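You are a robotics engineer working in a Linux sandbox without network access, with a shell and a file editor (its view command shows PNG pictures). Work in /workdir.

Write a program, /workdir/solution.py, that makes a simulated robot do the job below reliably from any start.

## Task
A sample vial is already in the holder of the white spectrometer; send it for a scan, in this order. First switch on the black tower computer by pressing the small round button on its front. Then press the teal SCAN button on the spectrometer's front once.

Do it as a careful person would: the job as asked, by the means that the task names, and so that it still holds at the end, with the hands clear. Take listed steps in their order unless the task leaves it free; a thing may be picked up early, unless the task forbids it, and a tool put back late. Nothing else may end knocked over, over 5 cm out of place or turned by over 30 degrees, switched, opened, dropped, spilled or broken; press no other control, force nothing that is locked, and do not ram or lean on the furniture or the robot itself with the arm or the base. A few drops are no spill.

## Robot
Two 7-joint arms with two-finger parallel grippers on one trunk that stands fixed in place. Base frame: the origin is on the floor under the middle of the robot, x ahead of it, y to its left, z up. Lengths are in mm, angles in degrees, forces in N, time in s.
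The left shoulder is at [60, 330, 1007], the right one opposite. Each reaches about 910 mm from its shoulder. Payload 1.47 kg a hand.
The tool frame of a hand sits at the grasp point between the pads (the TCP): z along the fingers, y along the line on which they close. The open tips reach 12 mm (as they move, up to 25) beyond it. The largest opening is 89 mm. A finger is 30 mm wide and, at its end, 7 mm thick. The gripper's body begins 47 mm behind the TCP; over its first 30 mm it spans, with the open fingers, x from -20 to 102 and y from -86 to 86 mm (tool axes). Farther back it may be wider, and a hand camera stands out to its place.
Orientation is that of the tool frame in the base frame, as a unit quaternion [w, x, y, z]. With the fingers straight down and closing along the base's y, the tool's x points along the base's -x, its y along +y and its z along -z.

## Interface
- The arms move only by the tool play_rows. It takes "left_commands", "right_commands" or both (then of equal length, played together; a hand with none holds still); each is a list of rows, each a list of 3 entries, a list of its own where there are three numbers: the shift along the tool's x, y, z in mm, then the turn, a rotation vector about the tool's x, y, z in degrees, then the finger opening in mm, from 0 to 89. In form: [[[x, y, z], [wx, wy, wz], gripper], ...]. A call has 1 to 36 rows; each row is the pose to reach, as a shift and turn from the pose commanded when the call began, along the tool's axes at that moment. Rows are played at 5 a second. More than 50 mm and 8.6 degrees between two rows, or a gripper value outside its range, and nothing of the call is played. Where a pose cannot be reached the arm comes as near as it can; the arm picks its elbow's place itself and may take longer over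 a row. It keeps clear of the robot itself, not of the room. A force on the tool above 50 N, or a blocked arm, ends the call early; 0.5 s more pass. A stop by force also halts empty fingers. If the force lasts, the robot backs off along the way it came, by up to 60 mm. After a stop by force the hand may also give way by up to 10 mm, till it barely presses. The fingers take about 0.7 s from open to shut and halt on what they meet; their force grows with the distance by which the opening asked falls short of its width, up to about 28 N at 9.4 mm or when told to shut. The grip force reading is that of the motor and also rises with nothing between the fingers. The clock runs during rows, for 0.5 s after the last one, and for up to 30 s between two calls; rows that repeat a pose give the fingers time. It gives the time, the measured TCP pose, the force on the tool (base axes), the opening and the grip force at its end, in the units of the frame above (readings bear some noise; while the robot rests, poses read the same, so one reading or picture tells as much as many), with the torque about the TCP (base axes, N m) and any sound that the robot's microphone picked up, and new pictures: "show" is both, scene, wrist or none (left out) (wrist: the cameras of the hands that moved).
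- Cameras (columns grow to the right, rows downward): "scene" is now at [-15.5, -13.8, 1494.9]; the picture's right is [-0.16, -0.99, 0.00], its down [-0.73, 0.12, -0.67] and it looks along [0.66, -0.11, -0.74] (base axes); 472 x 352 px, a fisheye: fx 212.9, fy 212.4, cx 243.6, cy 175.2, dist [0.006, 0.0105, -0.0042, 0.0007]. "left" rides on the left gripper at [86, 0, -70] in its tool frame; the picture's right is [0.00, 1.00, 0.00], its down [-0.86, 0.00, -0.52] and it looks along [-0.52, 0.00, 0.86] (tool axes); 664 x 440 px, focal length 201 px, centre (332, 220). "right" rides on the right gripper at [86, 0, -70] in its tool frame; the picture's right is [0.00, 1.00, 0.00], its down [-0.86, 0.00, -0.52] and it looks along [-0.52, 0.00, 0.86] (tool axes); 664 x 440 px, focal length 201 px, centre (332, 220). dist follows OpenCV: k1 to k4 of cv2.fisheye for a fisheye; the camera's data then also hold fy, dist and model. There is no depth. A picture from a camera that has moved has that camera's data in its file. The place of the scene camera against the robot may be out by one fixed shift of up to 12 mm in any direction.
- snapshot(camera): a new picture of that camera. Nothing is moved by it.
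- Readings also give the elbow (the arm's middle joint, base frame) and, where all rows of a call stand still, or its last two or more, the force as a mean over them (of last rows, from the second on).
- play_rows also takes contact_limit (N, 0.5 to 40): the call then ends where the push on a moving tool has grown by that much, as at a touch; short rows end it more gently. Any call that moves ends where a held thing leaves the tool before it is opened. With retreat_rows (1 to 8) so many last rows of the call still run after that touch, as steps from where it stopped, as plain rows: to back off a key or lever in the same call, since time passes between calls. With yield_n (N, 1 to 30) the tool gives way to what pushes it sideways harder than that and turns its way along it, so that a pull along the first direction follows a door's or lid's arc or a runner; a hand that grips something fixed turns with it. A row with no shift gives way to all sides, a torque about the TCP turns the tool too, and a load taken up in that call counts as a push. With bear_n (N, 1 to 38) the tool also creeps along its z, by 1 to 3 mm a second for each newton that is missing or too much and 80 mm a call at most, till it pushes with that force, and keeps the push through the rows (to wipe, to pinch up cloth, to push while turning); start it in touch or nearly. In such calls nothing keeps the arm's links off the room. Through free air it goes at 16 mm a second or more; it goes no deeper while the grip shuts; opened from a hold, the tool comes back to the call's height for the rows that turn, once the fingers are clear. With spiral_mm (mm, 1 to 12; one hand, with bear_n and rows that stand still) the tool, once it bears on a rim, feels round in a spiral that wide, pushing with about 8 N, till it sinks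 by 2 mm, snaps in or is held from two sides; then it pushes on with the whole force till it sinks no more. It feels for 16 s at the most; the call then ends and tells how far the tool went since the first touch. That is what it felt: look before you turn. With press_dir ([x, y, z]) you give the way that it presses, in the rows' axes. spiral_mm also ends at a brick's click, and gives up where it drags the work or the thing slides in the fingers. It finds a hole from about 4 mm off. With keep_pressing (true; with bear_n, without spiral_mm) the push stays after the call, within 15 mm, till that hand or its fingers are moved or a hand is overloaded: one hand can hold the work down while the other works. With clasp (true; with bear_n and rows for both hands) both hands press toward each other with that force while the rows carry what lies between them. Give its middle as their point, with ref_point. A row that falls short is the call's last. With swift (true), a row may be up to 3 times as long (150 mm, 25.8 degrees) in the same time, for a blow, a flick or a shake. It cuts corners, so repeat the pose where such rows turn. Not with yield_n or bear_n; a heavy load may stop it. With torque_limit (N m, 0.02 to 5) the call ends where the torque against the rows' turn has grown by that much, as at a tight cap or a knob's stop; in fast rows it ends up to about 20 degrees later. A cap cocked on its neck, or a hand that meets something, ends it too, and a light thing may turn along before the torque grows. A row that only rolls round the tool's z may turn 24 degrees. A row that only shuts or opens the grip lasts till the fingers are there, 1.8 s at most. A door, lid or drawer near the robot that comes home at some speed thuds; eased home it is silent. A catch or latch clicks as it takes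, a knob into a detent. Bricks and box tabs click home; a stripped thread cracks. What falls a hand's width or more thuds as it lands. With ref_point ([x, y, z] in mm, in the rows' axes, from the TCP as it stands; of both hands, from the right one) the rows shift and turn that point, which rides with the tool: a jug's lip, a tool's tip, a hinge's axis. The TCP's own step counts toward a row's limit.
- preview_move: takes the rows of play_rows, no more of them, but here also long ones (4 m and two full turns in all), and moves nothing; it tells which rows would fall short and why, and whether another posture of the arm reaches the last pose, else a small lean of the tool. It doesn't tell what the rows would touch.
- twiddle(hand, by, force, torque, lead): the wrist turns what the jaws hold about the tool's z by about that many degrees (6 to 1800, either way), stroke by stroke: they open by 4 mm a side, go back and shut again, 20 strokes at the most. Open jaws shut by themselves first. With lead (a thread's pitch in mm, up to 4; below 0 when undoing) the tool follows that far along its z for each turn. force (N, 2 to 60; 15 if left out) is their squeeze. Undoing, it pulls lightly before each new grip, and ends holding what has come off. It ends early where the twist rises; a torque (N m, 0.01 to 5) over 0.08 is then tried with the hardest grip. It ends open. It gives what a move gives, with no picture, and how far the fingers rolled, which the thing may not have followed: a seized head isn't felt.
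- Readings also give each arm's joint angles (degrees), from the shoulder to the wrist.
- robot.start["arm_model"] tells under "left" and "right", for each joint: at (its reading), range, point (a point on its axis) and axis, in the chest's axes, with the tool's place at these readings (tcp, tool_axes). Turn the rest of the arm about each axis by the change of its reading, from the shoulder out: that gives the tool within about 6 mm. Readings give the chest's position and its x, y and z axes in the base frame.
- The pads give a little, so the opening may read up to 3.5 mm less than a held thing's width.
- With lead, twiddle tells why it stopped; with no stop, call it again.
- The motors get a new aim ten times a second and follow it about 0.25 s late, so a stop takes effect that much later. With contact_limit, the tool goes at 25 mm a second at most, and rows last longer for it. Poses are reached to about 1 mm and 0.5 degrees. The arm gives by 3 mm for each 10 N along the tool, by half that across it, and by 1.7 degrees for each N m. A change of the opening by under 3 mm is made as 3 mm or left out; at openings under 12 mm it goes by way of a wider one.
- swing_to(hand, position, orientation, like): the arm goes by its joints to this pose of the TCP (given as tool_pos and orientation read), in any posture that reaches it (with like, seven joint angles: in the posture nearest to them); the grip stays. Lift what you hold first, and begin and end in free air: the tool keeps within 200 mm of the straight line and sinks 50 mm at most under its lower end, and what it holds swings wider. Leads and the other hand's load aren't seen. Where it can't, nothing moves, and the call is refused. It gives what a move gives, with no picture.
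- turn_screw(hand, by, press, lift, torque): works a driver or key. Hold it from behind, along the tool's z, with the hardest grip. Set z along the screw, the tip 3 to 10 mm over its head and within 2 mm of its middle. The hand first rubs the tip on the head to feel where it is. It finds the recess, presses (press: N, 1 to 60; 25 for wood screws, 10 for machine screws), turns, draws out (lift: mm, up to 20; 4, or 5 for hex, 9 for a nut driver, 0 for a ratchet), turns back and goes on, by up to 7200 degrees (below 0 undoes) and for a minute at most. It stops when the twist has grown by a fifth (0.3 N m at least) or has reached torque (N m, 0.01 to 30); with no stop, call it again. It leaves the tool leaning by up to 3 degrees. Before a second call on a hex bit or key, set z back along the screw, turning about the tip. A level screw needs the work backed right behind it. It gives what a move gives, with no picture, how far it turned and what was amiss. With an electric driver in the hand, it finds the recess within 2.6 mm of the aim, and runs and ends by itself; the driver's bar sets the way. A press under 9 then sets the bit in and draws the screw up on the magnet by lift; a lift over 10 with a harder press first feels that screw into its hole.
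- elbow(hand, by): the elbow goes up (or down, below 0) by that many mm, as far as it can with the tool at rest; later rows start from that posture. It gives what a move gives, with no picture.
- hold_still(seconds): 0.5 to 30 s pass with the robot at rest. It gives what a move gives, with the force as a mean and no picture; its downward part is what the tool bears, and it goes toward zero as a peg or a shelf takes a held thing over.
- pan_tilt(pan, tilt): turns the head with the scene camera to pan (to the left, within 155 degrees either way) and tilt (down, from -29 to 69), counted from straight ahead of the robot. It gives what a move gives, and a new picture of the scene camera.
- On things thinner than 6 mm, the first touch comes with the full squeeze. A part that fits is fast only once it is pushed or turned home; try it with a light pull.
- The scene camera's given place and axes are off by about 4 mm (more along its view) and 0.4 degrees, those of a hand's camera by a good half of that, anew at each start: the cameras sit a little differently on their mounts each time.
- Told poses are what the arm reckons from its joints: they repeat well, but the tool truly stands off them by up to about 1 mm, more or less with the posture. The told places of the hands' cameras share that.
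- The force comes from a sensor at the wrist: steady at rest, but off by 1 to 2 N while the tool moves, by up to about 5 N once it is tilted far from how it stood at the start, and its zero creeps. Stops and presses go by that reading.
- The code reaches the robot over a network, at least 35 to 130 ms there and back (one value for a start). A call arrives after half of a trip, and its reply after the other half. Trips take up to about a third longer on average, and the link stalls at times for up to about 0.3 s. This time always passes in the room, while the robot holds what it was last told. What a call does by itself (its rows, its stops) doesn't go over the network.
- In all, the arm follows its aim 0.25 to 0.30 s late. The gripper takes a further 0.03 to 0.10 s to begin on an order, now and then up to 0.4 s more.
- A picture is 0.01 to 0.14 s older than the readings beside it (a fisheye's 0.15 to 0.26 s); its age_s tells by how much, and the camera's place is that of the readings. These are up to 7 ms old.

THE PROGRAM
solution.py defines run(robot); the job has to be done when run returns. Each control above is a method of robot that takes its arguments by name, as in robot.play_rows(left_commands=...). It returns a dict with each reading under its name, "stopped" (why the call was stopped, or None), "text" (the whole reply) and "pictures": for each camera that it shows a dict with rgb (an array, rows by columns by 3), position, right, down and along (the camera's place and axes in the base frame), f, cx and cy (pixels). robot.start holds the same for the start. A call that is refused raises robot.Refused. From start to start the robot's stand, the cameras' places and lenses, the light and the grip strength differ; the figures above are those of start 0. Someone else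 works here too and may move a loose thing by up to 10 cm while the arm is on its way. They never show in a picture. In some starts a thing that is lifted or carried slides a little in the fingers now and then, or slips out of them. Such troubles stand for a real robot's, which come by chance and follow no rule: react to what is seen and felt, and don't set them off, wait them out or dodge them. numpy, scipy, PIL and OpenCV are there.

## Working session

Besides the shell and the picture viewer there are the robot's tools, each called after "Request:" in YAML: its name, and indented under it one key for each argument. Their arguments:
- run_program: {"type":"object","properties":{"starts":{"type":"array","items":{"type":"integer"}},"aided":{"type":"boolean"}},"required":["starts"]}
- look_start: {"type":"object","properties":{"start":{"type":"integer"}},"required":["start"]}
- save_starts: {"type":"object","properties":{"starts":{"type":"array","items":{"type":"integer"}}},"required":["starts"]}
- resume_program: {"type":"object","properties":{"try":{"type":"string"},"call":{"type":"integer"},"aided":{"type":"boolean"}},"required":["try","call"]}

Start 0 reads:
time_s: 0.0
left_tool_pos: [351.9, 604.3, 1232.0]
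left_orientation: [0.0, 0.0, 1.0, 0.0]
left_contact_force: [0.0, 0.0, 0.0]
left_ft_torque: [0.0, 0.0, 0.0]
left_opening: 88.7
left_gripper_force: 0.1
left_joint angles: [-48.6, -6.3, 4.8, 79.2, 0.5, 107.1, 136.3]
left_elbow: [76.0, 342.0, 1304.2]
right_tool_pos: [296.2, -122.1, 1289.3]
right_orientation: [0.0, 0.0, 1.0, 0.0]
right_contact_force: [0.0, 0.0, 0.0]
right_ft_torque: [0.0, 0.0, 0.0]
right_opening: 88.7
right_gripper_force: 0.0
right_joint angles: [41.6, -14.9, -0.2, 76.2, -0.1, 118.7, -138.6]
right_elbow: [41.9, -346.1, 1303.9]
chest position: [-0.0, 0.1, 1006.9]
chest axes: [[1.0, 0.0, 0.0], [0.0, 1.0, 0.0], [0.0, 0.0, 1.0]]
head pan, tilt: [-9.1, 48.0]
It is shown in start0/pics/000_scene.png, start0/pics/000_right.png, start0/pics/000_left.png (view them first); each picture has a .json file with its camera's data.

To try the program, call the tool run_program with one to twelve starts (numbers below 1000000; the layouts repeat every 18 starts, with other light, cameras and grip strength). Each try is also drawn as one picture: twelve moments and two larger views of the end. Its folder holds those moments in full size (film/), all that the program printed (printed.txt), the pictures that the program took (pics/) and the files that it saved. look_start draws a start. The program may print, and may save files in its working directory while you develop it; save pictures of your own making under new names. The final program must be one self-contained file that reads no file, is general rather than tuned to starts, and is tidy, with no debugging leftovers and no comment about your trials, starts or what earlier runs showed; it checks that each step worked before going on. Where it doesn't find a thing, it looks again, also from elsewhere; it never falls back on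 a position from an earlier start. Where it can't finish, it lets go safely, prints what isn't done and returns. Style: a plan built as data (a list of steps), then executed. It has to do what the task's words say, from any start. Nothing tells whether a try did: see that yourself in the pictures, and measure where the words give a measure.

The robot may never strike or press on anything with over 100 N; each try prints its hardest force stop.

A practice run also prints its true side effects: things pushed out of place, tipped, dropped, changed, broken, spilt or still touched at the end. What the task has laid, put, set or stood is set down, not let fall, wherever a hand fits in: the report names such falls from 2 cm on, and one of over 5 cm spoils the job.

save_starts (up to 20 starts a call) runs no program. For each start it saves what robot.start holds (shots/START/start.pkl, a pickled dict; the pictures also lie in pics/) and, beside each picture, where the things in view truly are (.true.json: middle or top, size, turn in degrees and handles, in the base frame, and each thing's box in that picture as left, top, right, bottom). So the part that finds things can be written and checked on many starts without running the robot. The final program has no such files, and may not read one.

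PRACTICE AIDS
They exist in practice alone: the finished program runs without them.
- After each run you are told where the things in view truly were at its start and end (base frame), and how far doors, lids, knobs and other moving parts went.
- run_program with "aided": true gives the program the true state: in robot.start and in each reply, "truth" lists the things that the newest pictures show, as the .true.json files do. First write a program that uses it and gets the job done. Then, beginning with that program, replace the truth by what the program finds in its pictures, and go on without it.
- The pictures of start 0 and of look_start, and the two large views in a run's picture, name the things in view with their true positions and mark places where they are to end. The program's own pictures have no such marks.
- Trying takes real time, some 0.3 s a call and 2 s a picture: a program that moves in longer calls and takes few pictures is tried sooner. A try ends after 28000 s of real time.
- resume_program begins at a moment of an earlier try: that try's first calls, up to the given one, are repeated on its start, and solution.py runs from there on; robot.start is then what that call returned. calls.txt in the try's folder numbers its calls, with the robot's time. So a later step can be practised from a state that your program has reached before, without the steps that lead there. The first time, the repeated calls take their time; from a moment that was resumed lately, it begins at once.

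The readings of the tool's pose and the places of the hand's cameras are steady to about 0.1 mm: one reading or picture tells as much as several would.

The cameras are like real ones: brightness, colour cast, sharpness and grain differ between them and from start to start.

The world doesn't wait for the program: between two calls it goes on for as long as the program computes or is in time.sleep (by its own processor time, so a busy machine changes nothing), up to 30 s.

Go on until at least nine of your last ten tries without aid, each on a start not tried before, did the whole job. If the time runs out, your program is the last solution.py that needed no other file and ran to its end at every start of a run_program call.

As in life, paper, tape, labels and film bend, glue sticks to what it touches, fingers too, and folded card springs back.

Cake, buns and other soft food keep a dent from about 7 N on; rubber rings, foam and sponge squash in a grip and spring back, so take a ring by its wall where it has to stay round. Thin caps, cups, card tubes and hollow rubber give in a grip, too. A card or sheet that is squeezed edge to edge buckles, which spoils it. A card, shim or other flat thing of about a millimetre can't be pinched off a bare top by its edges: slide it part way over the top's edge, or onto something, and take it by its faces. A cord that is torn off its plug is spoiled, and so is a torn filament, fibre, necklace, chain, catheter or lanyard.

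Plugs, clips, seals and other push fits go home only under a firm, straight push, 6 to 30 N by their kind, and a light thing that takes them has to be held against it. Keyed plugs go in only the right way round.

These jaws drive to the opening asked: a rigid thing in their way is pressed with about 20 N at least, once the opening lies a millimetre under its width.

```bash
cd /workdir; ls -la; ls -laR start0; cat start0/pics/*.json
```

```text
total 16
drwxr-xr-x  4 agent agent 4096 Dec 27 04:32 .
drwxr-xr-x 22 root  root  4096 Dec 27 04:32 ..
drwxr-xr-x  2 agent agent 4096 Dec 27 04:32 pics
drwxr-xr-x  3 agent agent 4096 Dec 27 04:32 start0
start0:
total 12
drwxr-xr-x 3 agent agent 4096 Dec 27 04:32 .
drwxr-xr-x 4 agent agent 4096 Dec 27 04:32 ..
drwxr-xr-x 2 agent agent 4096 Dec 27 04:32 pics

start0/pics:
total 1084
drwxr-xr-x 2 agent agent   4096 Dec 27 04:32 .
drwxr-xr-x 3 agent agent   4096 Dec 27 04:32 ..
-rw-r--r-- 1 agent agent    194 Jan  1  1970 000_left.json
-rw-r--r-- 1 agent agent 424478 Jan  1  1970 000_left.png
-rw-r--r-- 1 agent agent    189 Jan  1  1970 000_right.json
-rw-r--r-- 1 agent agent 386573 Jan  1  1970 000_right.png
-rw-r--r-- 1 agent agent    272 Jan  1  1970 000_scene.json
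-rw-r--r-- 1 agent agent 272970 Jan  1  1970 000_scene.png
{"position": [265.7, 603.8, 1302.2], "right": [0.0004, 1.0, -0.0003], "down": [0.8567, -0.0002, 0.5157], "along": [0.5157, -0.0005, -0.8567], "f": 200.9, "cx": 332.0, "cy": 220.0, "age_s": 0.02}{"position": [211.0, -122.3, 1360.3], "right": [0.0, 1.0, -0.0001], "down": [0.8566, 0.0, 0.5161], "along": [0.5161, -0.0001, -0.8566], "f": 200.9, "cx": 332.0, "cy": 220.0, "age_s": 0.041}{"position": [-15.5, -13.8, 1494.9], "right": [-0.1578, -0.9875, 0.0], "down": [-0.7343, 0.1174, -0.6686], "along": [0.6603, -0.1055, -0.7436], "f": 212.9, "cx": 243.6, "cy": 175.2, "fy": 212.4, "dist": [0.006, 0.0105, -0.0042, 0.0007], "model": "fisheye", "age_s": 0.205}
```

View /workdir/start0/pics/000_scene.png

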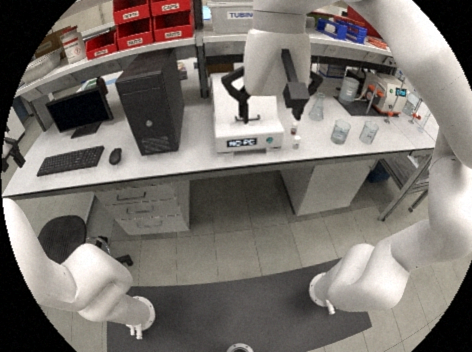

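View /workdir/start0/pics/000_right.png

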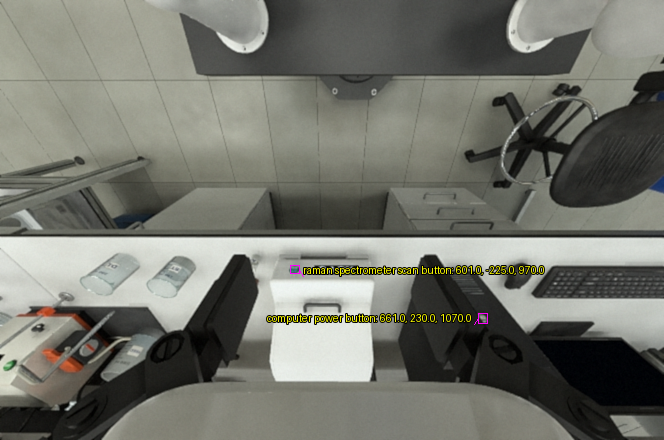

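View /workdir/start0/pics/000_left.png

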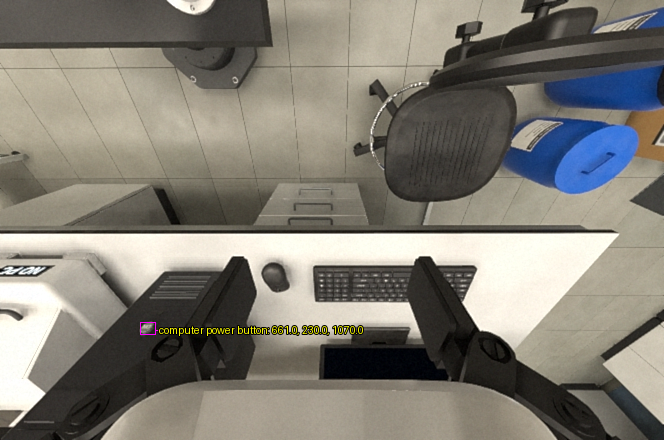

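Request:
save_starts:
  starts: [0,1,2,3,4,5,6,7,8,9,10,11,12,13,14,15,16,17]

```text
shots/0: start.pkl, pics/000_scene.true.json, pics/000_right.true.json, pics/000_left.true.json
shots/1: start.pkl, pics/000_scene.true.json, pics/000_right.true.json, pics/000_left.true.json
shots/2: start.pkl, pics/000_scene.true.json, pics/000_right.true.json, pics/000_left.true.json
shots/3: start.pkl, pics/000_scene.true.json, pics/000_right.true.json, pics/000_left.true.json
shots/4: start.pkl, pics/000_scene.true.json, pics/000_right.true.json, pics/000_left.true.json
shots/5: start.pkl, pics/000_scene.true.json, pics/000_right.true.json, pics/000_left.true.json
shots/6: start.pkl, pics/000_scene.true.json, pics/000_right.true.json, pics/000_left.true.json
shots/7: start.pkl, pics/000_scene.true.json, pics/000_right.true.json, pics/000_left.true.json
shots/8: start.pkl, pics/000_scene.true.json, pics/000_right.true.json, pics/000_left.true.json
shots/9: start.pkl, pics/000_scene.true.json, pics/000_right.true.json, pics/000_left.true.json
shots/10: start.pkl, pics/000_scene.true.json, pics/000_right.true.json, pics/000_left.true.json
shots/11: start.pkl, pics/000_scene.true.json, pics/000_right.true.json, pics/000_left.true.json
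shots/12: start.pkl, pics/000_scene.true.json, pics/000_right.true.json, pics/000_left.true.json
shots/13: start.pkl, pics/000_scene.true.json, pics/000_right.true.json, pics/000_left.true.json
shots/14: start.pkl, pics/000_scene.true.json, pics/000_right.true.json, pics/000_left.true.json
shots/15: start.pkl, pics/000_scene.true.json, pics/000_right.true.json, pics/000_left.true.json
shots/16: start.pkl, pics/000_scene.true.json, pics/000_right.true.json, pics/000_left.true.json
shots/17: start.pkl, pics/000_scene.true.json, pics/000_right.true.json, pics/000_left.true.json
```

```bash
cd /workdir; ls -R shots | head -40; cat shots/0/pics/*.true.json; nproc; python3 -c "import cv2,scipy,numpy;print(cv2.__version__,scipy.__version__,numpy.__version__)"; pip list 2>/dev/null
```

```text
shots:
0
1
10
11
12
13
14
15
16
17
2
3
4
5
6
7
8
9

shots/0:
pics
start.pkl

shots/0/pics:
000_left.json
000_left.png
000_left.true.json
000_right.json
000_right.png
000_right.true.json
000_scene.json
000_scene.png
000_scene.true.json

shots/1:
pics
start.pkl

shots/1/pics:
{"time_s": 0.0, "things": [{"name": "computer power button", "centre": [661.0, 230.0, 1070.0], "handles": [[658.0, 230.0, 1070.0]], "moves": "slides", "axis": [1.0, 0.0, 0.0], "now": -0.0, "shut_open": [0.0, 3.0], "box": [140, 322, 155, 334]}, {"name": "raman spectrometer scan button", "centre": [601.0, -225.0, 970.0], "handles": [[598.0, -225.0, 970.0]], "moves": "slides", "axis": [1.0, 0.0, 0.0], "now": -0.0, "shut_open": [0.0, 3.0]}]}{"time_s": 0.0, "things": [{"name": "computer power button", "centre": [661.0, 230.0, 1070.0], "handles": [[658.0, 230.0, 1070.0]], "moves": "slides", "axis": [1.0, 0.0, 0.0], "now": -0.0, "shut_open": [0.0, 3.0], "box": [478, 313, 487, 323]}, {"name": "raman spectrometer scan button",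 "centre": [601.0, -225.0, 970.0], "handles": [[598.0, -225.0, 970.0]], "moves": "slides", "axis": [1.0, 0.0, 0.0], "now": -0.0, "shut_open": [0.0, 3.0], "box": [290, 265, 299, 273]}]}{"time_s": 0.0, "things": [{"name": "computer power button", "centre": [661.0, 230.0, 1070.0], "handles": [[658.0, 230.0, 1070.0]], "moves": "slides", "axis": [1.0, 0.0, 0.0], "now": -0.0, "shut_open": [0.0, 3.0]}, {"name": "raman spectrometer scan button", "centre": [601.0, -225.0, 970.0], "handles": [[598.0, -225.0, 970.0]], "moves": "slides", "axis": [1.0, 0.0, 0.0], "now": -0.0, "shut_open": [0.0, 3.0]}]}2
4.12.0 1.16.1 2.3.5
```

```bash
cd /workdir; cat > summ.py <<'E'
import json,pickle,glob,numpy as np,cv2,sys
ids=[int(a) for a in sys.argv[1:]] or range(18)
ims=[]
for i in ids:
    s=pickle.load(open(f'shots/{i}/start.pkl','rb'))
    th={}
    for f in glob.glob(f'shots/{i}/pics/*.true.json'):
        for t in json.load(open(f))['things']: th[t['name']]=t
    print(i,[(n[:8],t['centre'],t['axis']) for n,t in sorted(th.items())], s['left_tool_pos'],s['right_tool_pos'],s.get('head pan, tilt'),s['chest position'])
    ims.append(s['pictures']['scene']['rgb'][...,::-1])
print(s.keys()); print(s['text']); print({k:v for k,v in s['pictures']['scene'].items() if k!='rgb'});print({k:v for k,v in s['pictures']['left'].items() if k!='rgb'})
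print(s['arm_model'])
for k in range(0,len(ims),9):
    sub=ims[k:k+9]
    sub=[cv2.resize(a,(472,352)) for a in sub]
    while len(sub)<9: sub.append(np.zeros_like(sub[0]))
    cv2.imwrite(f'm{k//9}.png',np.vstack([np.hstack(sub[r*3:r*3+3]) for r in range(3)]))
E
python3 summ.py
```

```text
0 [('computer', [661.0, 230.0, 1070.0], [1.0, 0.0, 0.0]), ('raman sp', [601.0, -225.0, 970.0], [1.0, 0.0, 0.0])] [351.9, 604.3, 1232.0] [296.2, -122.1, 1289.3] [-9.1, 48.0] [-0.0, 0.1, 1006.9]
1 [('computer', [761.0, 280.0, 1070.0], [1.0, 0.0, 0.0]), ('raman sp', [701.0, -175.0, 970.0], [1.0, 0.0, 0.0])] [258.1, 547.0, 1292.4] [308.2, -87.2, 1264.4] [24.7, 41.8] [0.1, 0.1, 1006.9]Traceback (most recent call last):
  File "/workdir/summ.py", line 9, in <module>
    print(i,[(n[:8],t['centre'],t['axis']) for n,t in sorted(th.items())], s['left_tool_pos'],s['right_tool_pos'],s.get('head pan, tilt'),s['chest position'])
                                ~^^^^^^^^
KeyError: 'axis'
```

```bash
cd /workdir; sed -i "s/t\['centre'\],t\['axis'\]/t.get('centre'),t.get('axis')/" summ.py; python3 summ.py; cat shots/2/pics/000_scene.true.json
```

```text
0 [('computer', [661.0, 230.0, 1070.0], [1.0, 0.0, 0.0]), ('raman sp', [601.0, -225.0, 970.0], [1.0, 0.0, 0.0])] [351.9, 604.3, 1232.0] [296.2, -122.1, 1289.3] [-9.1, 48.0] [-0.0, 0.1, 1006.9]
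1 [('computer', [761.0, 280.0, 1070.0], [1.0, 0.0, 0.0]), ('raman sp', [701.0, -175.0, 970.0], [1.0, 0.0, 0.0])] [258.1, 547.0, 1292.4] [308.2, -87.2, 1264.4] [24.7, 41.8] [0.1, 0.1, 1006.9]
2 [('computer', [711.0, 230.0, 1070.0], [1.0, 0.0, 0.0]), ('raman sp', [651.0, -225.0, 970.0], [1.0, 0.0, 0.0]), ('vial cap', [670.0, -349.0, 955.0], None)] [352.0, 604.4, 1217.8] [368.5, -134.9, 1209.5] [7.2, 59.4] [0.0, -0.1, 1007.2]
3 [('computer', [661.0, 230.0, 1070.0], [1.0, 0.0, 0.0]), ('raman sp', [601.0, -225.0, 970.0], [1.0, 0.0, 0.0]), ('sample v', [620.0, -350.0, 929.0], None), ('vial cap', [620.0, -349.0, 955.0], None)] [273.8, 530.2, 1255.7] [367.7, -133.2, 1180.3] [-0.9, 22.5] [-0.3, -0.0, 1007.0]
4 [('computer', [761.0, 280.0, 1070.0], [1.0, 0.0, 0.0]), ('raman sp', [701.0, -175.0, 970.0], [1.0, 0.0, 0.0])] [336.9, 200.1, 1243.7] [304.4, -99.3, 1290.1] [0.9, 56.6] [0.2, -0.1, 1006.9]
5 [('computer', [711.0, 230.0, 1070.0], [1.0, 0.0, 0.0]), ('raman sp', [651.0, -225.0, 970.0], [1.0, 0.0, 0.0])] [273.7, 531.1, 1300.2] [374.1, -114.9, 1239.0] [-4.8, 59.1] [0.0, -0.0, 1007.0]
6 [('computer', [661.0, 230.0, 1070.0], [1.0, 0.0, 0.0]), ('raman sp', [601.0, -225.0, 970.0], [1.0, 0.0, 0.0])] [274.0, 531.2, 1300.6] [287.1, -142.6, 1275.0] [2.3, 45.9] [0.1, 0.2, 1007.0]
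7 [('computer', [761.0, 280.0, 1070.0], [1.0, 0.0, 0.0]), ('raman sp', [701.0, -175.0, 970.0], [1.0, 0.0, 0.0])] [257.8, 547.1, 1248.0] [366.7, -136.5, 1239.4] [0.3, 15.0] [0.1, 0.2, 1006.9]
8 [('computer', [711.0, 230.0, 1070.0], [1.0, 0.0, 0.0]), ('raman sp', [651.0, -225.0, 970.0], [1.0, 0.0, 0.0])] [351.9, 604.2, 1207.3] [282.8, -151.3, 1279.7] [14.7, 28.1] [-0.0, -0.1, 1007.0]
9 [('computer', [661.0, 230.0, 1070.0], [1.0, 0.0, 0.0]), ('raman sp', [601.0, -225.0, 970.0], [1.0, 0.0, 0.0]), ('vial cap', [620.0, -349.0, 955.0], None)] [351.4, 604.6, 1215.0] [349.8, -175.5, 1244.3] [-6.2, 50.8] [-0.0, 0.1, 1006.9]
10 [('computer', [761.0, 280.0, 1070.0], [1.0, 0.0, 0.0]), ('raman sp', [701.0, -175.0, 970.0], [1.0, 0.0, 0.0])] [257.7, 547.1, 1264.5] [375.8, -109.5, 1211.8] [4.9, 56.6] [0.1, -0.1, 1007.0]
11 [('computer', [711.0, 230.0, 1070.0], [1.0, 0.0, 0.0]), ('raman sp', [651.0, -225.0, 970.0], [1.0, 0.0, 0.0])] [351.9, 604.6, 1228.1] [353.0, -169.8, 1249.6] [23.5, 44.5] [-0.0, 0.0, 1006.8]
12 [('raman sp', [701.0, -175.0, 970.0], [1.0, 0.0, 0.0])] [257.5, 546.4, 1304.5] [312.4, -72.8, 1242.1] [-13.7, 29.0] [-0.1, -0.1, 1006.9]
13 [('computer', [711.0, 230.0, 1070.0], [1.0, 0.0, 0.0]), ('raman sp', [651.0, -225.0, 970.0], [1.0, 0.0, 0.0])] [274.6, 531.8, 1297.5] [346.7, -181.3, 1257.2] [6.0, 56.0] [-0.1, 0.1, 1007.1]
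14 [('raman sp', [701.0, -175.0, 970.0], [1.0, 0.0, 0.0])] [330.1, 625.1, 1224.4] [375.0, -113.0, 1235.2] [13.7, 39.3] [0.1, 0.0, 1007.0]
15 [('raman sp', [651.0, -225.0, 970.0], [1.0, 0.0, 0.0])] [273.8, 531.2, 1308.1] [298.5, -117.1, 1281.3] [11.2, 14.9] [0.1, 0.0, 1007.0]
16 [('computer', [711.0, 230.0, 1070.0], [1.0, 0.0, 0.0]), ('raman sp', [651.0, -225.0, 970.0], [1.0, 0.0, 0.0])] [273.5, 531.6, 1270.8] [373.9, -115.5, 1242.1] [0.7, 51.8] [0.0, 0.1, 1007.1]
17 [('raman sp', [651.0, -225.0, 970.0], [1.0, 0.0, 0.0])] [274.2, 531.0, 1246.8] [292.8, -130.7, 1271.4] [-5.7, 45.5] [0.0, 0.1, 1007.1]
dict_keys(['stopped', 'text', 'time_s', 'left_tool_pos', 'left_orientation', 'left_contact_force', 'left_ft_torque', 'left_opening', 'left_gripper_force', 'left_joint angles', 'left_elbow', 'right_tool_pos', 'right_orientation', 'right_contact_force', 'right_ft_torque', 'right_opening', 'right_gripper_force', 'right_joint angles', 'right_elbow', 'chest position', 'chest axes', 'head pan, tilt', 'pictures', 'arm_model'])
time_s: 0.0
left_tool_pos: [274.2, 531.0, 1246.8]
left_orientation: [0.0, 0.0, 1.0, 0.0]
left_contact_force: [0.0, 0.0, 0.0]
left_ft_torque: [0.0, 0.0, 0.0]
left_opening: 88.7
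left_gripper_force: 0.0
left_joint angles: [-46.4, -24.2, 1.9, 92.7, 0.9, 111.6, 135.7]
left_elbow: [11.0, 276.1, 1296.2]
right_tool_pos: [292.8, -130.7, 1271.4]
right_orientation: [0.001, 0.0, 1.0, 0.0]
right_contact_force: [0.0, 0.0, 0.0]
right_ft_torque: [0.0, 0.0, 0.0]
right_opening: 88.7
right_gripper_force: 0.1
right_joint angles: [46.7, -19.1, -4.0, 83.7, -1.5, 115.4, -137.7]
right_elbow: [31.1, -366.0, 1301.1]
chest position: [0.0, 0.1, 1007.1]
chest axes: [[1.0, 0.0, 0.0], [0.0, 1.0, 0.0], [0.0, 0.0, 1.0]]
head pan, tilt: [-5.7, 45.5]
{'position': array([ -12.2,   -8.9, 1499. ]), 'right': array([-0.0989, -0.9951,  0.    ]), 'down': array([-0.7094,  0.0705, -0.7012]), 'along': array([ 0.6978, -0.0693, -0.7129]), 'f': 212.9, 'cx': 243.6, 'cy': 175.2, 'fy': 212.4, 'dist': array([ 0.006 ,  0.0105, -0.0042,  0.0007]), 'model': 'fisheye', 'age_s': 0.227}
{'position': array([ 188.6,  531.5, 1317. ]), 'right': array([-5.e-04,  1.e+00, -8.e-04]), 'down': array([8.555e-01, 8.000e-04, 5.178e-01]), 'along': array([ 5.178e-01, -5.000e-04, -8.555e-01]), 'f': 200.9, 'cx': 332.0, 'cy': 220.0, 'age_s': 0.041}
{'left': {'at': [-46.36, -24.25, 1.92, 92.67, 0.9, 111.56, 135.71], 'range': [[-175.0, 175.0], [-116.0, 118.0], [-175.0, 175.0], [-3.0, 181.0], [-175.0, 175.0], [-95.0, 178.0], [-175.0, 175.0]], 'point': [[60.0, 330.0, 0.0], [60.0, 330.0, 0.0], [-23.0, 242.9, 267.2], [11.2, 276.3, 288.7], [219.7, 478.1, 486.6], [219.7, 478.1, 486.6], [274.1, 531.1, 389.6]], 'axis': [[0.0, 0.0, -1.0], [-0.7236, 0.6902, 0.0], [0.2834, 0.2972, -0.9118], [-0.7021, 0.7119, 0.0138], [-0.6657, -0.6495, -0.3675], [-0.6981, 0.716, -0.0008], [-0.0006, 0.0006, 1.0]], 'slides': [False, False, False, False, False, False, False], 'tcp': [274.2, 531.0, 239.8], 'tool_axes': [[-1.0, 0.0003, -0.0006], [0.0003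, 1.0, -0.0006], [0.0006, -0.0006, -1.0]]}, 'right': {'at': [46.71, -19.11, -3.99, 83.65, -1.49, 115.35, -137.67], 'range': [[-175.0, 175.0], [-116.0, 118.0], [-175.0, 175.0], [-3.0, 181.0], [-175.0, 175.0], [-95.0, 178.0], [-175.0, 175.0]], 'point': [[60.0, -330.0, 0.0], [60.0, -330.0, 0.0], [-5.8, -399.8, 276.9], [30.8, -366.3, 294.0], [236.3, -181.8, 510.9], [236.3, -181.8, 510.9], [292.7, -130.7, 414.0]], 'axis': [[0.0, 0.0, 1.0], [-0.7279, 0.6857, 0.0], [-0.2245, -0.2383, 0.9449], [-0.681, 0.7319, 0.0228], [0.6679, 0.6081, 0.4291], [-0.673, 0.7397, -0.0007], [0.0012, 0.0002, -1.0]], 'slides': [False, False, False, False, False, False, False], 'tcp': [292.8, -130.7, 264.2], 'tool_axes': [[-1.0, 0.0006, -0.0012], [0.0006, 1.0, 0.0002], [0.0012, 0.0002, -1.0]]}}
{"time_s": 0.0, "things": [{"name": "computer power button", "centre": [711.0, 230.0, 1070.0], "handles": [[708.0, 230.0, 1070.0]], "moves": "slides", "axis": [1.0, 0.0, 0.0], "now": -0.0, "shut_open": [0.0, 3.0]}, {"name": "raman spectrometer scan button", "centre": [651.0, -225.0, 970.0], "handles": [[648.0, -225.0, 970.0]], "moves": "slides", "axis": [1.0, 0.0, 0.0], "now": -0.0, "shut_open": [0.0, 3.0]}, {"name": "vial cap", "centre": [670.0, -349.0, 955.0], "size": [28.0, 28.0, 12.0], "yaw": -90.0, "tilt": 0, "foot_top_z": [949.0, 961.0], "box": [346, 100, 354, 107]}]}
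```

View /workdir/m0.png

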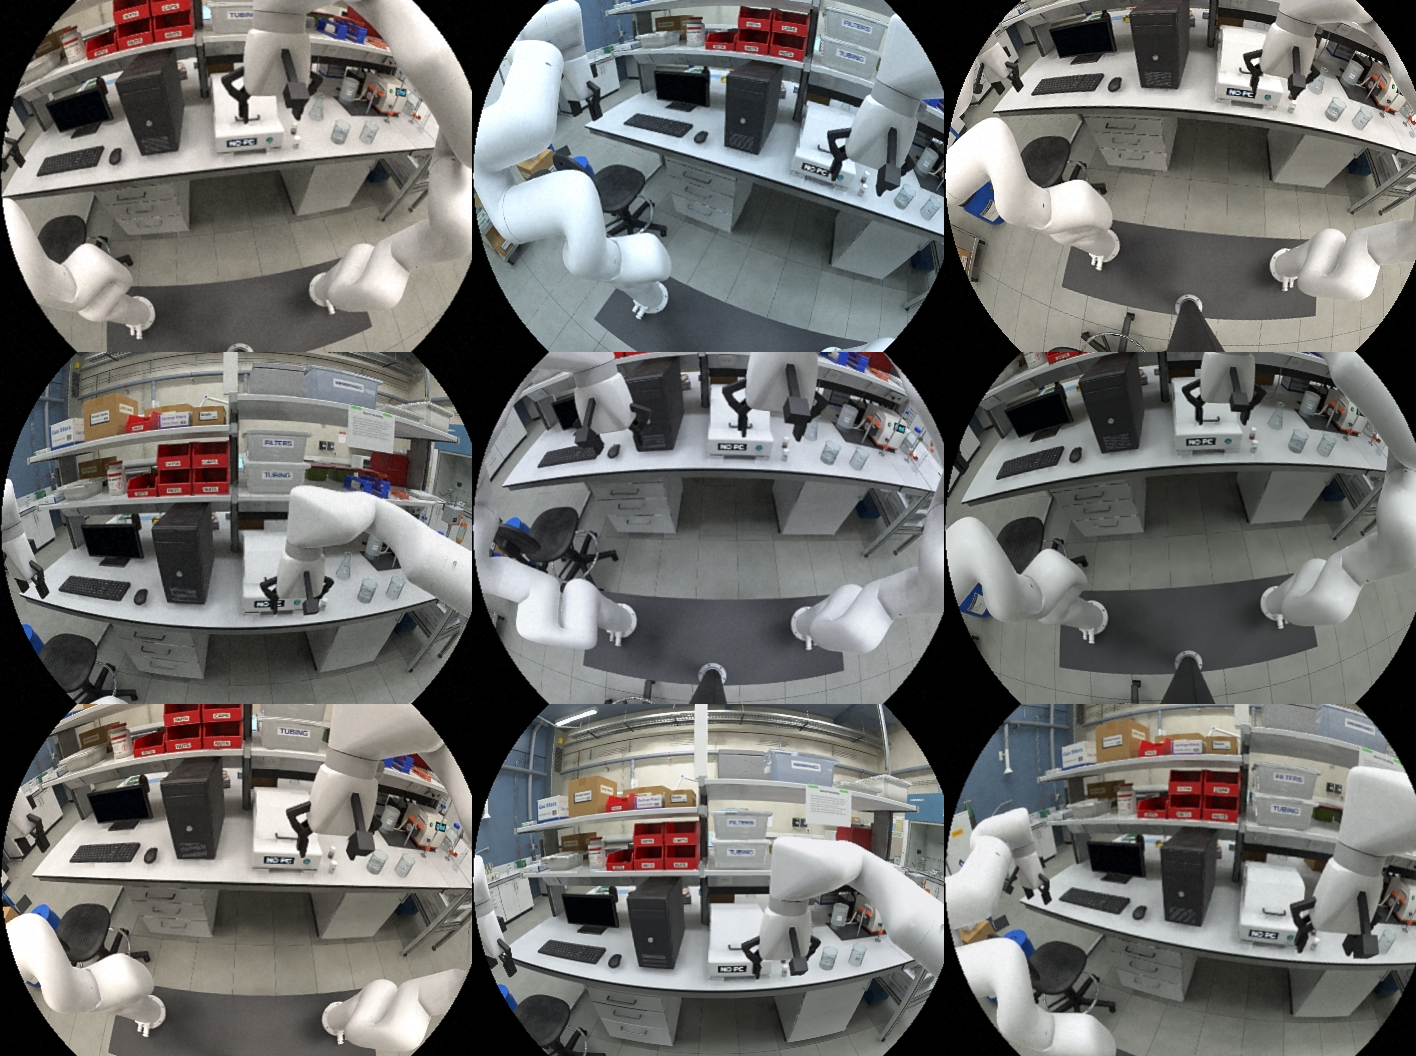

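View /workdir/m1.png

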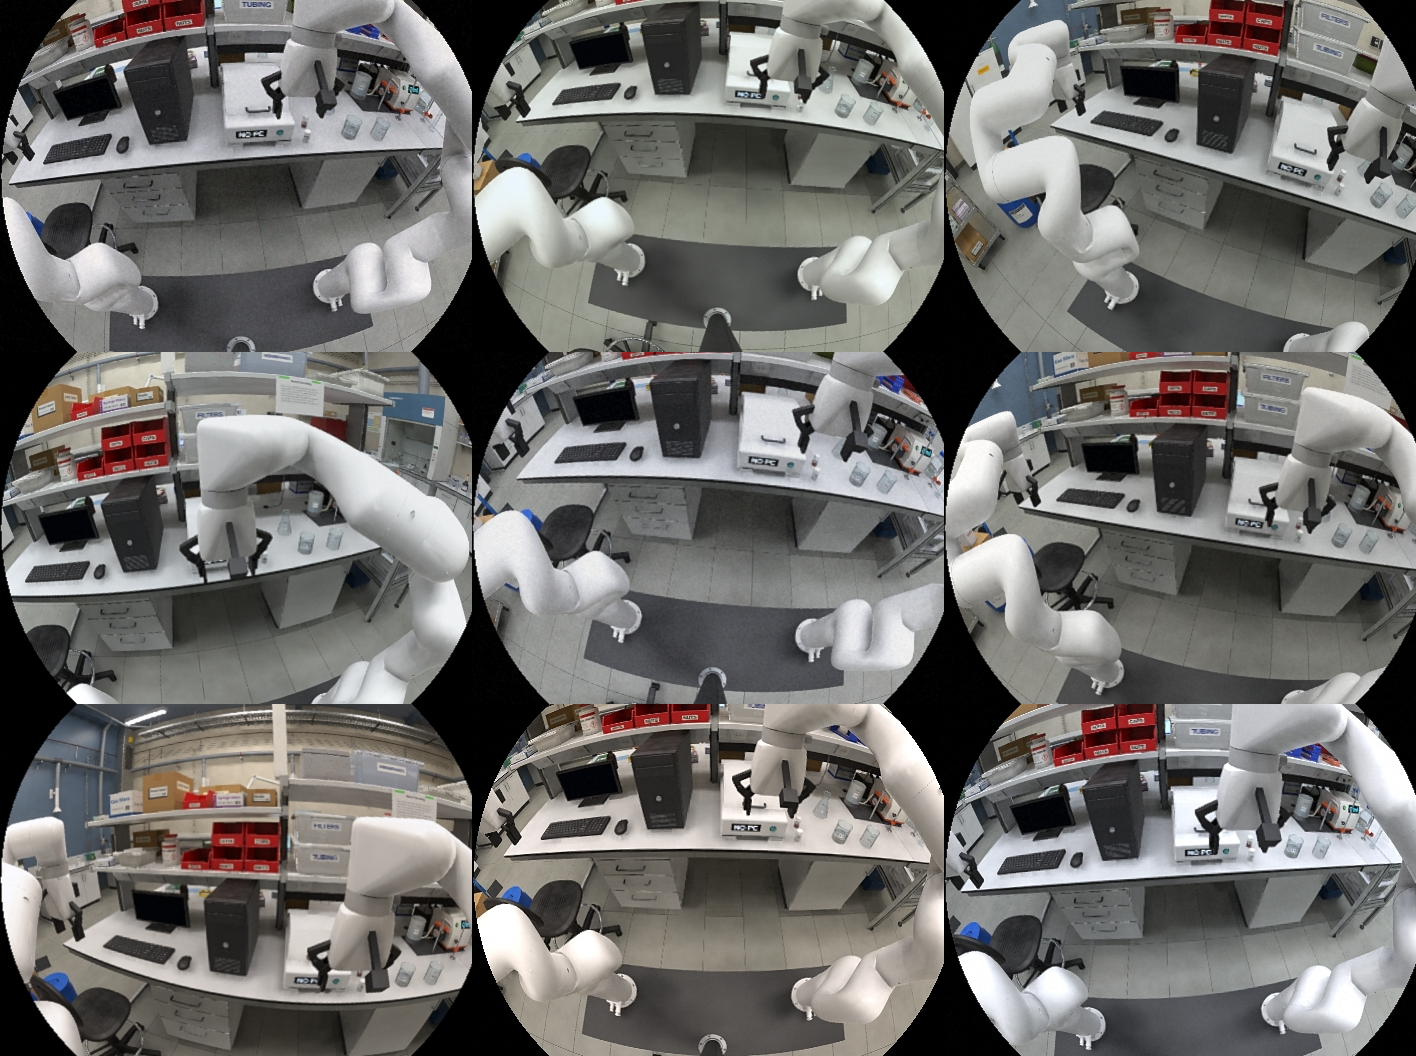

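```bash
cd /workdir; python3 -c "
import cv2
a=cv2.imread('shots/9/pics/000_scene.png')[20:200,40:400]
cv2.imwrite('z.png',cv2.resize(a,None,fx=4,fy=4,interpolation=cv2.INTER_CUBIC))
"; cat shots/3/pics/000_*.true.json; ls -la pics
```

```text
{"time_s": 0.0, "things": [{"name": "computer power button", "centre": [661.0, 230.0, 1070.0], "handles": [[658.0, 230.0, 1070.0]], "moves": "slides", "axis": [1.0, 0.0, 0.0], "now": -0.0, "shut_open": [0.0, 3.0]}, {"name": "raman spectrometer scan button", "centre": [601.0, -225.0, 970.0], "handles": [[598.0, -225.0, 970.0]], "moves": "slides", "axis": [1.0, 0.0, 0.0], "now": -0.0, "shut_open": [0.0, 3.0], "box": [37, 282, 51, 290]}, {"name": "vial cap", "centre": [620.0, -349.0, 955.0], "size": [28.0, 28.0, 12.0], "yaw": -90.0, "tilt": 0, "foot_top_z": [949.0, 961.0], "box": [2, 281, 19, 291]}, {"name": "sample vial", "centre": [620.0, -350.0, 929.0], "size": [28.0, 28.0, 58.0], "yaw": -90.0, "tilt": 0, "foot_top_z": [900.0, 958.0], "box": [11, 269, 39, 286]}]}{"time_s": 0.0, "things": [{"name": "computer power button", "centre": [661.0, 230.0, 1070.0], "handles": [[658.0, 230.0, 1070.0]], "moves": "slides", "axis": [1.0, 0.0, 0.0], "now": -0.0, "shut_open": [0.0, 3.0], "box": [531, 345, 549, 359]}, {"name": "raman spectrometer scan button", "centre": [601.0, -225.0, 970.0], "handles": [[598.0, -225.0, 970.0]], "moves": "slides", "axis": [1.0, 0.0, 0.0], "now": -0.0, "shut_open": [0.0, 3.0], "box": [280, 279, 291, 289]}, {"name": "vial cap", "centre": [620.0, -349.0, 955.0], "size": [28.0, 28.0, 12.0], "yaw": -90.0, "tilt": 0, "foot_top_z": [949.0, 961.0]}, {"name": "sample vial", "centre": [620.0, -350.0, 929.0], "size": [28.0, 28.0, 58.0], "yaw": -90.0, "tilt": 0, "foot_top_z": [900.0, 958.0]}]}{"time_s": 0.0, "things": [{"name":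 "computer power button", "centre": [661.0, 230.0, 1070.0], "handles": [[658.0, 230.0, 1070.0]], "moves": "slides", "axis": [1.0, 0.0, 0.0], "now": -0.0, "shut_open": [0.0, 3.0]}, {"name": "raman spectrometer scan button", "centre": [601.0, -225.0, 970.0], "handles": [[598.0, -225.0, 970.0]], "moves": "slides", "axis": [1.0, 0.0, 0.0], "now": -0.0, "shut_open": [0.0, 3.0]}, {"name": "vial cap", "centre": [620.0, -349.0, 955.0], "size": [28.0, 28.0, 12.0], "yaw": -90.0, "tilt": 0, "foot_top_z": [949.0, 961.0]}, {"name": "sample vial", "centre": [620.0, -350.0, 929.0], "size": [28.0, 28.0, 58.0], "yaw": -90.0, "tilt": 0, "foot_top_z": [900.0, 958.0], "box": [319, 250, 327, 260]}]}total 8
drwxr-xr-x 2 agent agent 4096 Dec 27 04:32 .
drwxr-xr-x 5 agent agent 4096 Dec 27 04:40 ..
```

View /workdir/z.png

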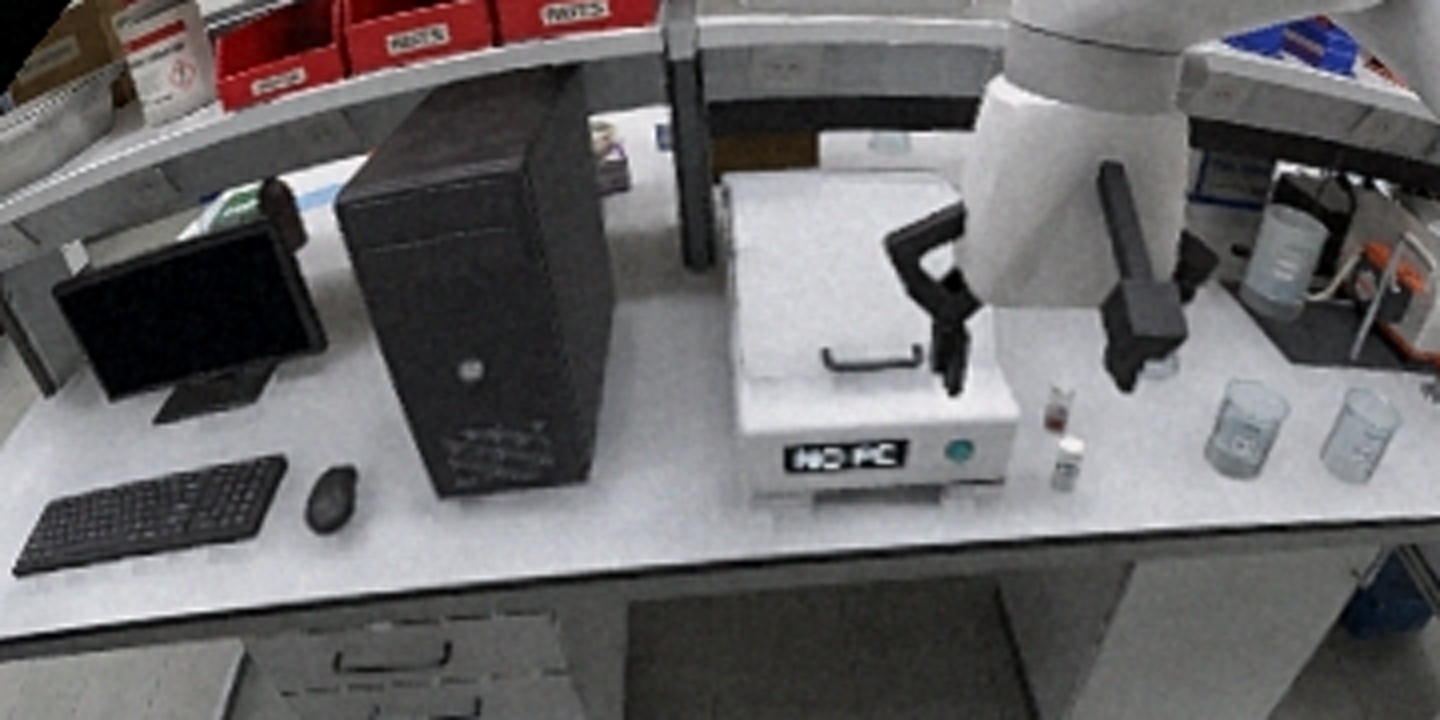

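```bash
cd /workdir; cat > lib.py <<'E'
import numpy as np, pickle
from scipy.spatial.transform import Rotation as Rot
def Rq(q): return Rot.from_quat([q[1],q[2],q[3],q[0]]).as_matrix()
def qR(R):
    q=Rot.from_matrix(R).as_quat(); return [float(q[3]),float(q[0]),float(q[1]),float(q[2])]
def facing(pitch,yaw=0):
    p=np.radians(pitch)
    z=np.array([np.cos(p),0,-np.sin(p)]); x=np.array([np.sin(p),0,np.cos(p)]); y=np.cross(z,x)
    return Rot.from_euler('z',yaw,degrees=True).as_matrix()@np.column_stack([x,y,z])
def fk(m,q,chest=np.array([0,0,1007.])):
    R=np.eye(3);t=np.zeros(3);pts=[]
    for a,p,ax,qq in zip(m['at'],m['point'],m['axis'],q):
        p=np.array(p);ax=np.array(ax);ax=ax/np.linalg.norm(ax)
        pts.append(R@p+t+chest)
        r=Rot.from_rotvec(ax*np.radians(qq-a)).as_matrix()
        t=t+R@(p-r@p);R=R@r
    return R@np.array(m['tcp'])+t+chest,R@np.array(m['tool_axes']).T,pts
E
cat > ik.py <<'E'
from lib import *
from scipy.optimize import least_squares
s=pickle.load(open('shots/0/start.pkl','rb'))
np.set_printoptions(precision=0,suppress=True)
for h,P in (('left',[[350,300,1150],[450,250,1070],[640,230,1070],[740,280,1070]]),('right',[[350,-280,1100],[400,-250,1000],[580,-225,970],[680,-175,970]])):
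    m=s['arm_model'][h]
    for pitch in (0,15,30):
      for p in P:
        R=facing(pitch)
        q0=np.array([0,0,0,60,0,0,0.])
        def f(q):
            a,b,_=fk(m,q); return np.r_[a-p,300*Rot.from_matrix(b@R.T).as_rotvec(),0.02*(q-q0)*[1,.1,1,.1,1,.1,1]]
        r=least_squares(f,q0); 
        print(h,pitch,p,r.x,round(r.cost,1),fk(m,r.x)[2][3],fk(m,r.x)[2][5])
E
python3 ik.py
```

```text
left 0 [350, 300, 1150] [   3. -103.   12.  192.   -1.    1.   12.] 0.1 [-237.  333.  992.] [ 103.  316. 1076.]
left 0 [450, 250, 1070] [ 14. -10.  17. 174.  33. -76.  -6.] 0.4 [  55.  315. 1304.] [203. 243. 994.]
left 0 [640, 230, 1070] [-97. -54.  96. 141.   2. -57.  53.] 4.3 [ 141.   97. 1173.] [ 393.  291. 1024.]
left 0 [740, 280, 1070] [  6.  28.   1. 119.   9. -57.  -5.] 0.0 [ 245.  308. 1240.] [493. 273. 994.]
left 15 [350, 300, 1150] [  3. -97.   8. 180.   1.  22.   7.] 0.1 [-237.  336. 1022.] [  92.  309. 1141.]
left 15 [450, 250, 1070] [-11. -45.  35. 177.  16. -28.  13.] 0.4 [-108.  266. 1245.] [ 192.  267. 1062.]
left 15 [640, 230, 1070] [ 14.   6.   8. 138.  32. -42. -20.] 0.3 [ 136.  304. 1294.] [ 383.  204. 1065.]
left 15 [740, 280, 1070] [ 10.  19.  -2. 120.  14. -34.  -9.] 0.1 [ 201.  307. 1268.] [ 482.  269. 1061.]
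left 30 [350, 300, 1150] [  2. -86.   6. 167.   2.  39.   5.] 0.1 [-228.  333. 1082.] [  98.  307. 1208.]
left 30 [450, 250, 1070] [ -4. -51.  21. 169.   3.   2.  15.] 0.2 [-136.  298. 1229.] [ 200.  270. 1130.]
left 30 [640, 230, 1070] [-64. -15.  73. 136.   2. -11.  15.] 1.9 [  79.  255. 1294.] [ 389.  249. 1130.]
left 30 [740, 280, 1070] [ 30.  14. -27. 116.   3.  -8.   4.] 0.3 [ 172.  292. 1280.] [ 488.  286. 1128.]
right 0 [350, -280, 1100] [  11. -130.   -4.  202.  -38.   21.   33.] 0.9 [-193. -381.  859.] [ 104. -321. 1037.]
right 0 [400, -250, 1000] [   3. -139.  -10.  221.  -54.   13.   47.] 1.2 [-170. -352.  820.] [ 153. -306.  948.]
right 0 [580, -225, 970] [ 12.  31.  10. 145.  20. -88.  -6.] 0.2 [ 251. -280. 1230.] [ 333. -217.  894.]
right 0 [680, -175, 970] [ 16.  41.   9. 121.  24. -76. -13.] 0.2 [ 279. -258. 1195.] [ 433. -158.  896.]
right 15 [350, -280, 1100] [   9. -105.   17.  189.    0.   22.   17.] 0.2 [-235. -360.  982.] [  93. -302. 1094.]
right 15 [400, -250, 1000] [-13. -46.  57. 189.  26. -39.  25.] 1.0 [-114. -245. 1233.] [ 144. -282.  998.]
right 15 [580, -225, 970] [-89. -50.  99. 154.  -3. -54.  52.] 4.1 [ 109. -101. 1191.] [ 329. -285.  989.]
right 15 [680, -175, 970] [ 21.  29.   6. 126.  32. -54. -16.] 0.4 [ 232. -259. 1239.] [ 423. -154.  963.]
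right 30 [350, -280, 1100] [  5. -90.  12. 176.   3.  35.  10.] 0.1 [-233. -344. 1056.] [  99. -294. 1159.]
right 30 [400, -250, 1000] [  1. -61.  27. 184.   4.  -2.  24.] 0.3 [-175. -310. 1188.] [ 151. -280. 1063.]
right 30 [580, -225, 970] [ 16.   4.  10. 148.  41. -36. -22.] 0.5 [ 124. -302. 1296.] [ 331. -197. 1032.]
right 30 [680, -175, 970] [ 35.  21.  -9. 122.  51. -28. -30.] 1.0 [ 189. -249. 1263.] [ 433. -137. 1036.]
```

```bash
cd /workdir; cat > solution.py <<'E'
import numpy as np, pickle
from scipy.spatial.transform import Rotation as Rot
def Rq(q): return Rot.from_quat([q[1],q[2],q[3],q[0]]).as_matrix()
def qR(R):
    q=Rot.from_matrix(R).as_quat(); return [float(q[3]),float(q[0]),float(q[1]),float(q[2])]
def facing(pitch,yaw=0):
    p=np.radians(pitch)
    z=np.array([np.cos(p),0,-np.sin(p)]); x=np.array([np.sin(p),0,np.cos(p)]); y=np.cross(z,x)
    return Rot.from_euler('z',yaw,degrees=True).as_matrix()@np.column_stack([x,y,z])
S={}
def rep(r,h,tag=''):
    S['r']=r
    print(tag,r['time_s'],r['stopped'],h,r[h+'_tool_pos'],r[h+'_orientation'],r[h+'_joint angles'],r[h+'_elbow'],r[h+'_contact_force'],r[h+'_opening'])
def go(robot,h,p,R,op,step=30,**kw):
    r=S['r'];p0=np.array(r[h+'_tool_pos']);R0=Rq(r[h+'_orientation'])
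    d=R0.T@(np.array(p)-p0);w=Rot.from_matrix(R0.T@R).as_rotvec(degrees=True)
    n=int(max(1,np.ceil(np.linalg.norm(d)/step),np.ceil(np.linalg.norm(w)/6)))
    rows=[[(d*k/n).tolist(),(w*k/n).tolist(),op] for k in range(1,n+1)]
    rows+=[rows[-1]]*2
    r=robot.play_rows(**{h+'_commands':rows},**kw);rep(r,h,'go');return r
def run(robot):
    T={t['name']:t for t in robot.start['truth']}
    print(T)
    S['r']=robot.start
    r=robot.swing_to(hand='left',position=[420,380,1220],orientation=qR(facing(30)),like=[0,-45,0,140,0,10,0]);rep(r,'left');print(r['text'])
    r=robot.swing_to(hand='right',position=[420,-380,1220],orientation=qR(facing(30)),like=[0,-45,0,140,0,10,0]);rep(r,'right')
    r=robot.pan_tilt(pan=0,tilt=35);print(r['text'])
    r=robot.snapshot(camera='left');print(r['text'],r.keys())
    robot.snapshot(camera='right')
    B=np.array(T['computer power button']['handles'][0]);C=np.array(T['raman spectrometer scan button']['handles'][0])
    go(robot,'left',B+[-150,0,20],facing(15),0,show='both')
    go(robot,'left',B+[-100,0,-20],facing(15),0,show='both')
    go(robot,'left',B+[-50,0,0],facing(15),0,show='both')
    go(robot,'right',C+[-120,0,100],facing(20),0,show='both')
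    go(robot,'right',C+[-100,0,30],facing(15),0,show='both')
    go(robot,'right',C+[-50,0,0],facing(15),0,show='both')
E
```

```text
(no output)
```

Request:
run_program:
  starts: [0]
  aided: true

```text
start 0: the program ran to its end; ended at 20 s after 11 calls; force stops 0; side effects: none; picture: runs/002_start0/film.png
truly, at the start (base frame, mm): computer power button middle [661.0, 230.0, 1070.0], slid to -0.0 (shut 0.0, open 3.0); raman spectrometer scan button middle [601.0, -225.0, 970.0], slid to -0.0 (shut 0.0, open 3.0)
truly, at the end (base frame, mm): computer power button middle [661.0, 230.0, 1070.0], slid to -0.0 (shut 0.0, open 3.0); raman spectrometer scan button middle [601.0, -225.0, 970.0], slid to -0.0 (shut 0.0, open 3.0); vial cap middle [620.0, -349.0, 955.0], turned -90.0 degrees; sample vial middle [620.0, -350.0, 929.0], turned -90.0 degrees; vial cap middle [720.0, -373.0, 955.0], turned -90.0 degrees; sample vial middle [720.0, -374.0, 929.0], turned -90.0 degrees; computer mouse middle [690.0, 450.0, 919.0], turned -80.0 degrees; raman spectrometer lid middle [821.0, -150.0, 1089.0], turned to -0.0 degrees (shut 0.0, open 62.0); beaker middle [650.0, -580.0, 948.0], turned -90.0 degrees; conical flask middle [850.0, -550.0, 970.0], turned -90.0 degrees
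truly, parts that move: computer power button slides from 0 (shut) to 3 (open) mm: -0 at the start, -0 to -0 on the way, -0 at the end; raman spectrometer scan button slides from 0 (shut) to 3 (open) mm: -0 at the start, -0 to -0 on the way, -0 at the end; raman spectrometer lid turns from 0 (shut) to 62 (open) degrees: -0 at the start, -0 to -0 on the way, -0 at the end
ce: 0.1
left_joint angles: [-4.6, -60.6, -4.7, 149.6, 7.6, 31.6, -13.7]
left_elbow: [-168.9, 316.1, 1197.0]
right_tool_pos: [296.2, -122.1, 1289.4]
right_orientation: [0.0, 0.0, 1.0, 0.0]
right_contact_force: [0.0, 0.0, 0.5]
right_ft_torque: [0.01, -0.01, 0.01]
right_opening: 88.7
right_gripper_force: 0.0
right_joint angles: [41.6, -14.9, -0.2, 76.2, -0.1, 118.7, -138.6]
right_elbow: [41.9, -346.1, 1303.9]
chest position: [-0.0, 0.1, 1006.9]
chest axes: [[1.0, 0.0, 0.0], [0.0, 1.0, 0.0], [0.0, 0.0, 1.0]]
head pan, tilt: [-9.1, 48.0]
 7.0 None right [419.6, -380.5, 1220.0] [0.0, 0.866, -0.002, 0.501] [-4.7, -60.7, -4.7, 149.7, 7.7, 31.5, -13.4] [-169.1, -315.9, 1196.1] [-0.5, -0.1, 0.2] 88.7
time_s: 8.2
left_tool_pos: [420.1, 379.8, 1219.8]
left_orientation: [0.0, 0.866, -0.001, 0.5]
left_contact_force: [0.2, -1.3, -2.4]
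left_ft_torque: [0.1, -0.29, 0.16]
left_opening: 88.7
left_gripper_force: 0.1
left_joint angles: [-4.7, -60.5, -4.5, 149.6, 7.6, 31.5, -13.5]
left_elbow: [-169.1, 314.8, 1197.1]
right_tool_pos: [419.7, -380.2, 1220.0]
right_orientation: [-0.001, 0.866, -0.001, 0.501]
right_contact_force: [-0.5, 0.0, 0.2]
right_ft_torque: [0.03, -0.01, -0.03]
right_opening: 88.7
right_gripper_force: 0.1
right_joint angles: [-4.7, -60.6, -4.6, 149.6, 7.6, 31.5, -13.4]
right_elbow: [-169.1, -315.9, 1196.1]
chest position: [-0.0, 0.1, 1006.9]
chest axes: [[1.0, 0.0, 0.0], [0.0, 1.0, 0.0], [0.0, 0.0, 1.0]]
head pan, tilt: [-0.1, 34.9]
taken dict_keys(['stopped', 'text', 'taken', 'truth', 'pictures'])
go 11.0 None left [508.1, 229.8, 1089.9] [-0.001, 0.794, 0.001, 0.607] [-21.6, -32.6, 43.7, 163.7, 20.4, -29.5, 8.1] [-44.0, 250.0, 1273.8] [0.2, -1.5, -2.6] 0.0
go 12.7 None left [558.3, 230.5, 1050.5] [-0.001, 0.792, 0.001, 0.61] [-44.0, -11.3, 66.6, 155.7, 26.6, -44.8, -3.1] [67.0, 270.0, 1297.9] [-0.1, -1.6, -2.7] 0.0
go 14.1 None left [607.5, 229.8, 1070.3] [0.001, 0.792, -0.003, 0.61] [-51.7, 2.7, 76.0, 143.9, 34.9, -45.1, -22.6] [115.8, 319.2, 1299.0] [0.1, -1.4, -2.8] 0.0
go 16.7 None right [477.3, -225.5, 1069.2] [-0.002, 0.82, 0.002, 0.572] [-15.0, -40.7, 39.6, 168.7, 16.9, -20.6, 13.0] [-85.9, -255.8, 1256.1] [-0.8, -0.1, -0.3] 0.0
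go 18.9 None right [498.6, -225.3, 1000.6] [0.004, 0.794, 0.0, 0.608] [-19.1, -1.4, 52.3, 165.1, 37.0, -61.4, -9.2] [97.0, -299.0, 1301.0] [-1.2, -0.1, -0.1] 0.0
go 20.3 None right [548.0, -225.0, 969.4] [-0.001, 0.791, -0.001, 0.611] [-18.5, 19.1, 46.9, 154.9, 30.6, -71.7, -18.4] [195.0, -334.9, 1272.1] [-1.0, -0.3, -0.3] 0.0
```

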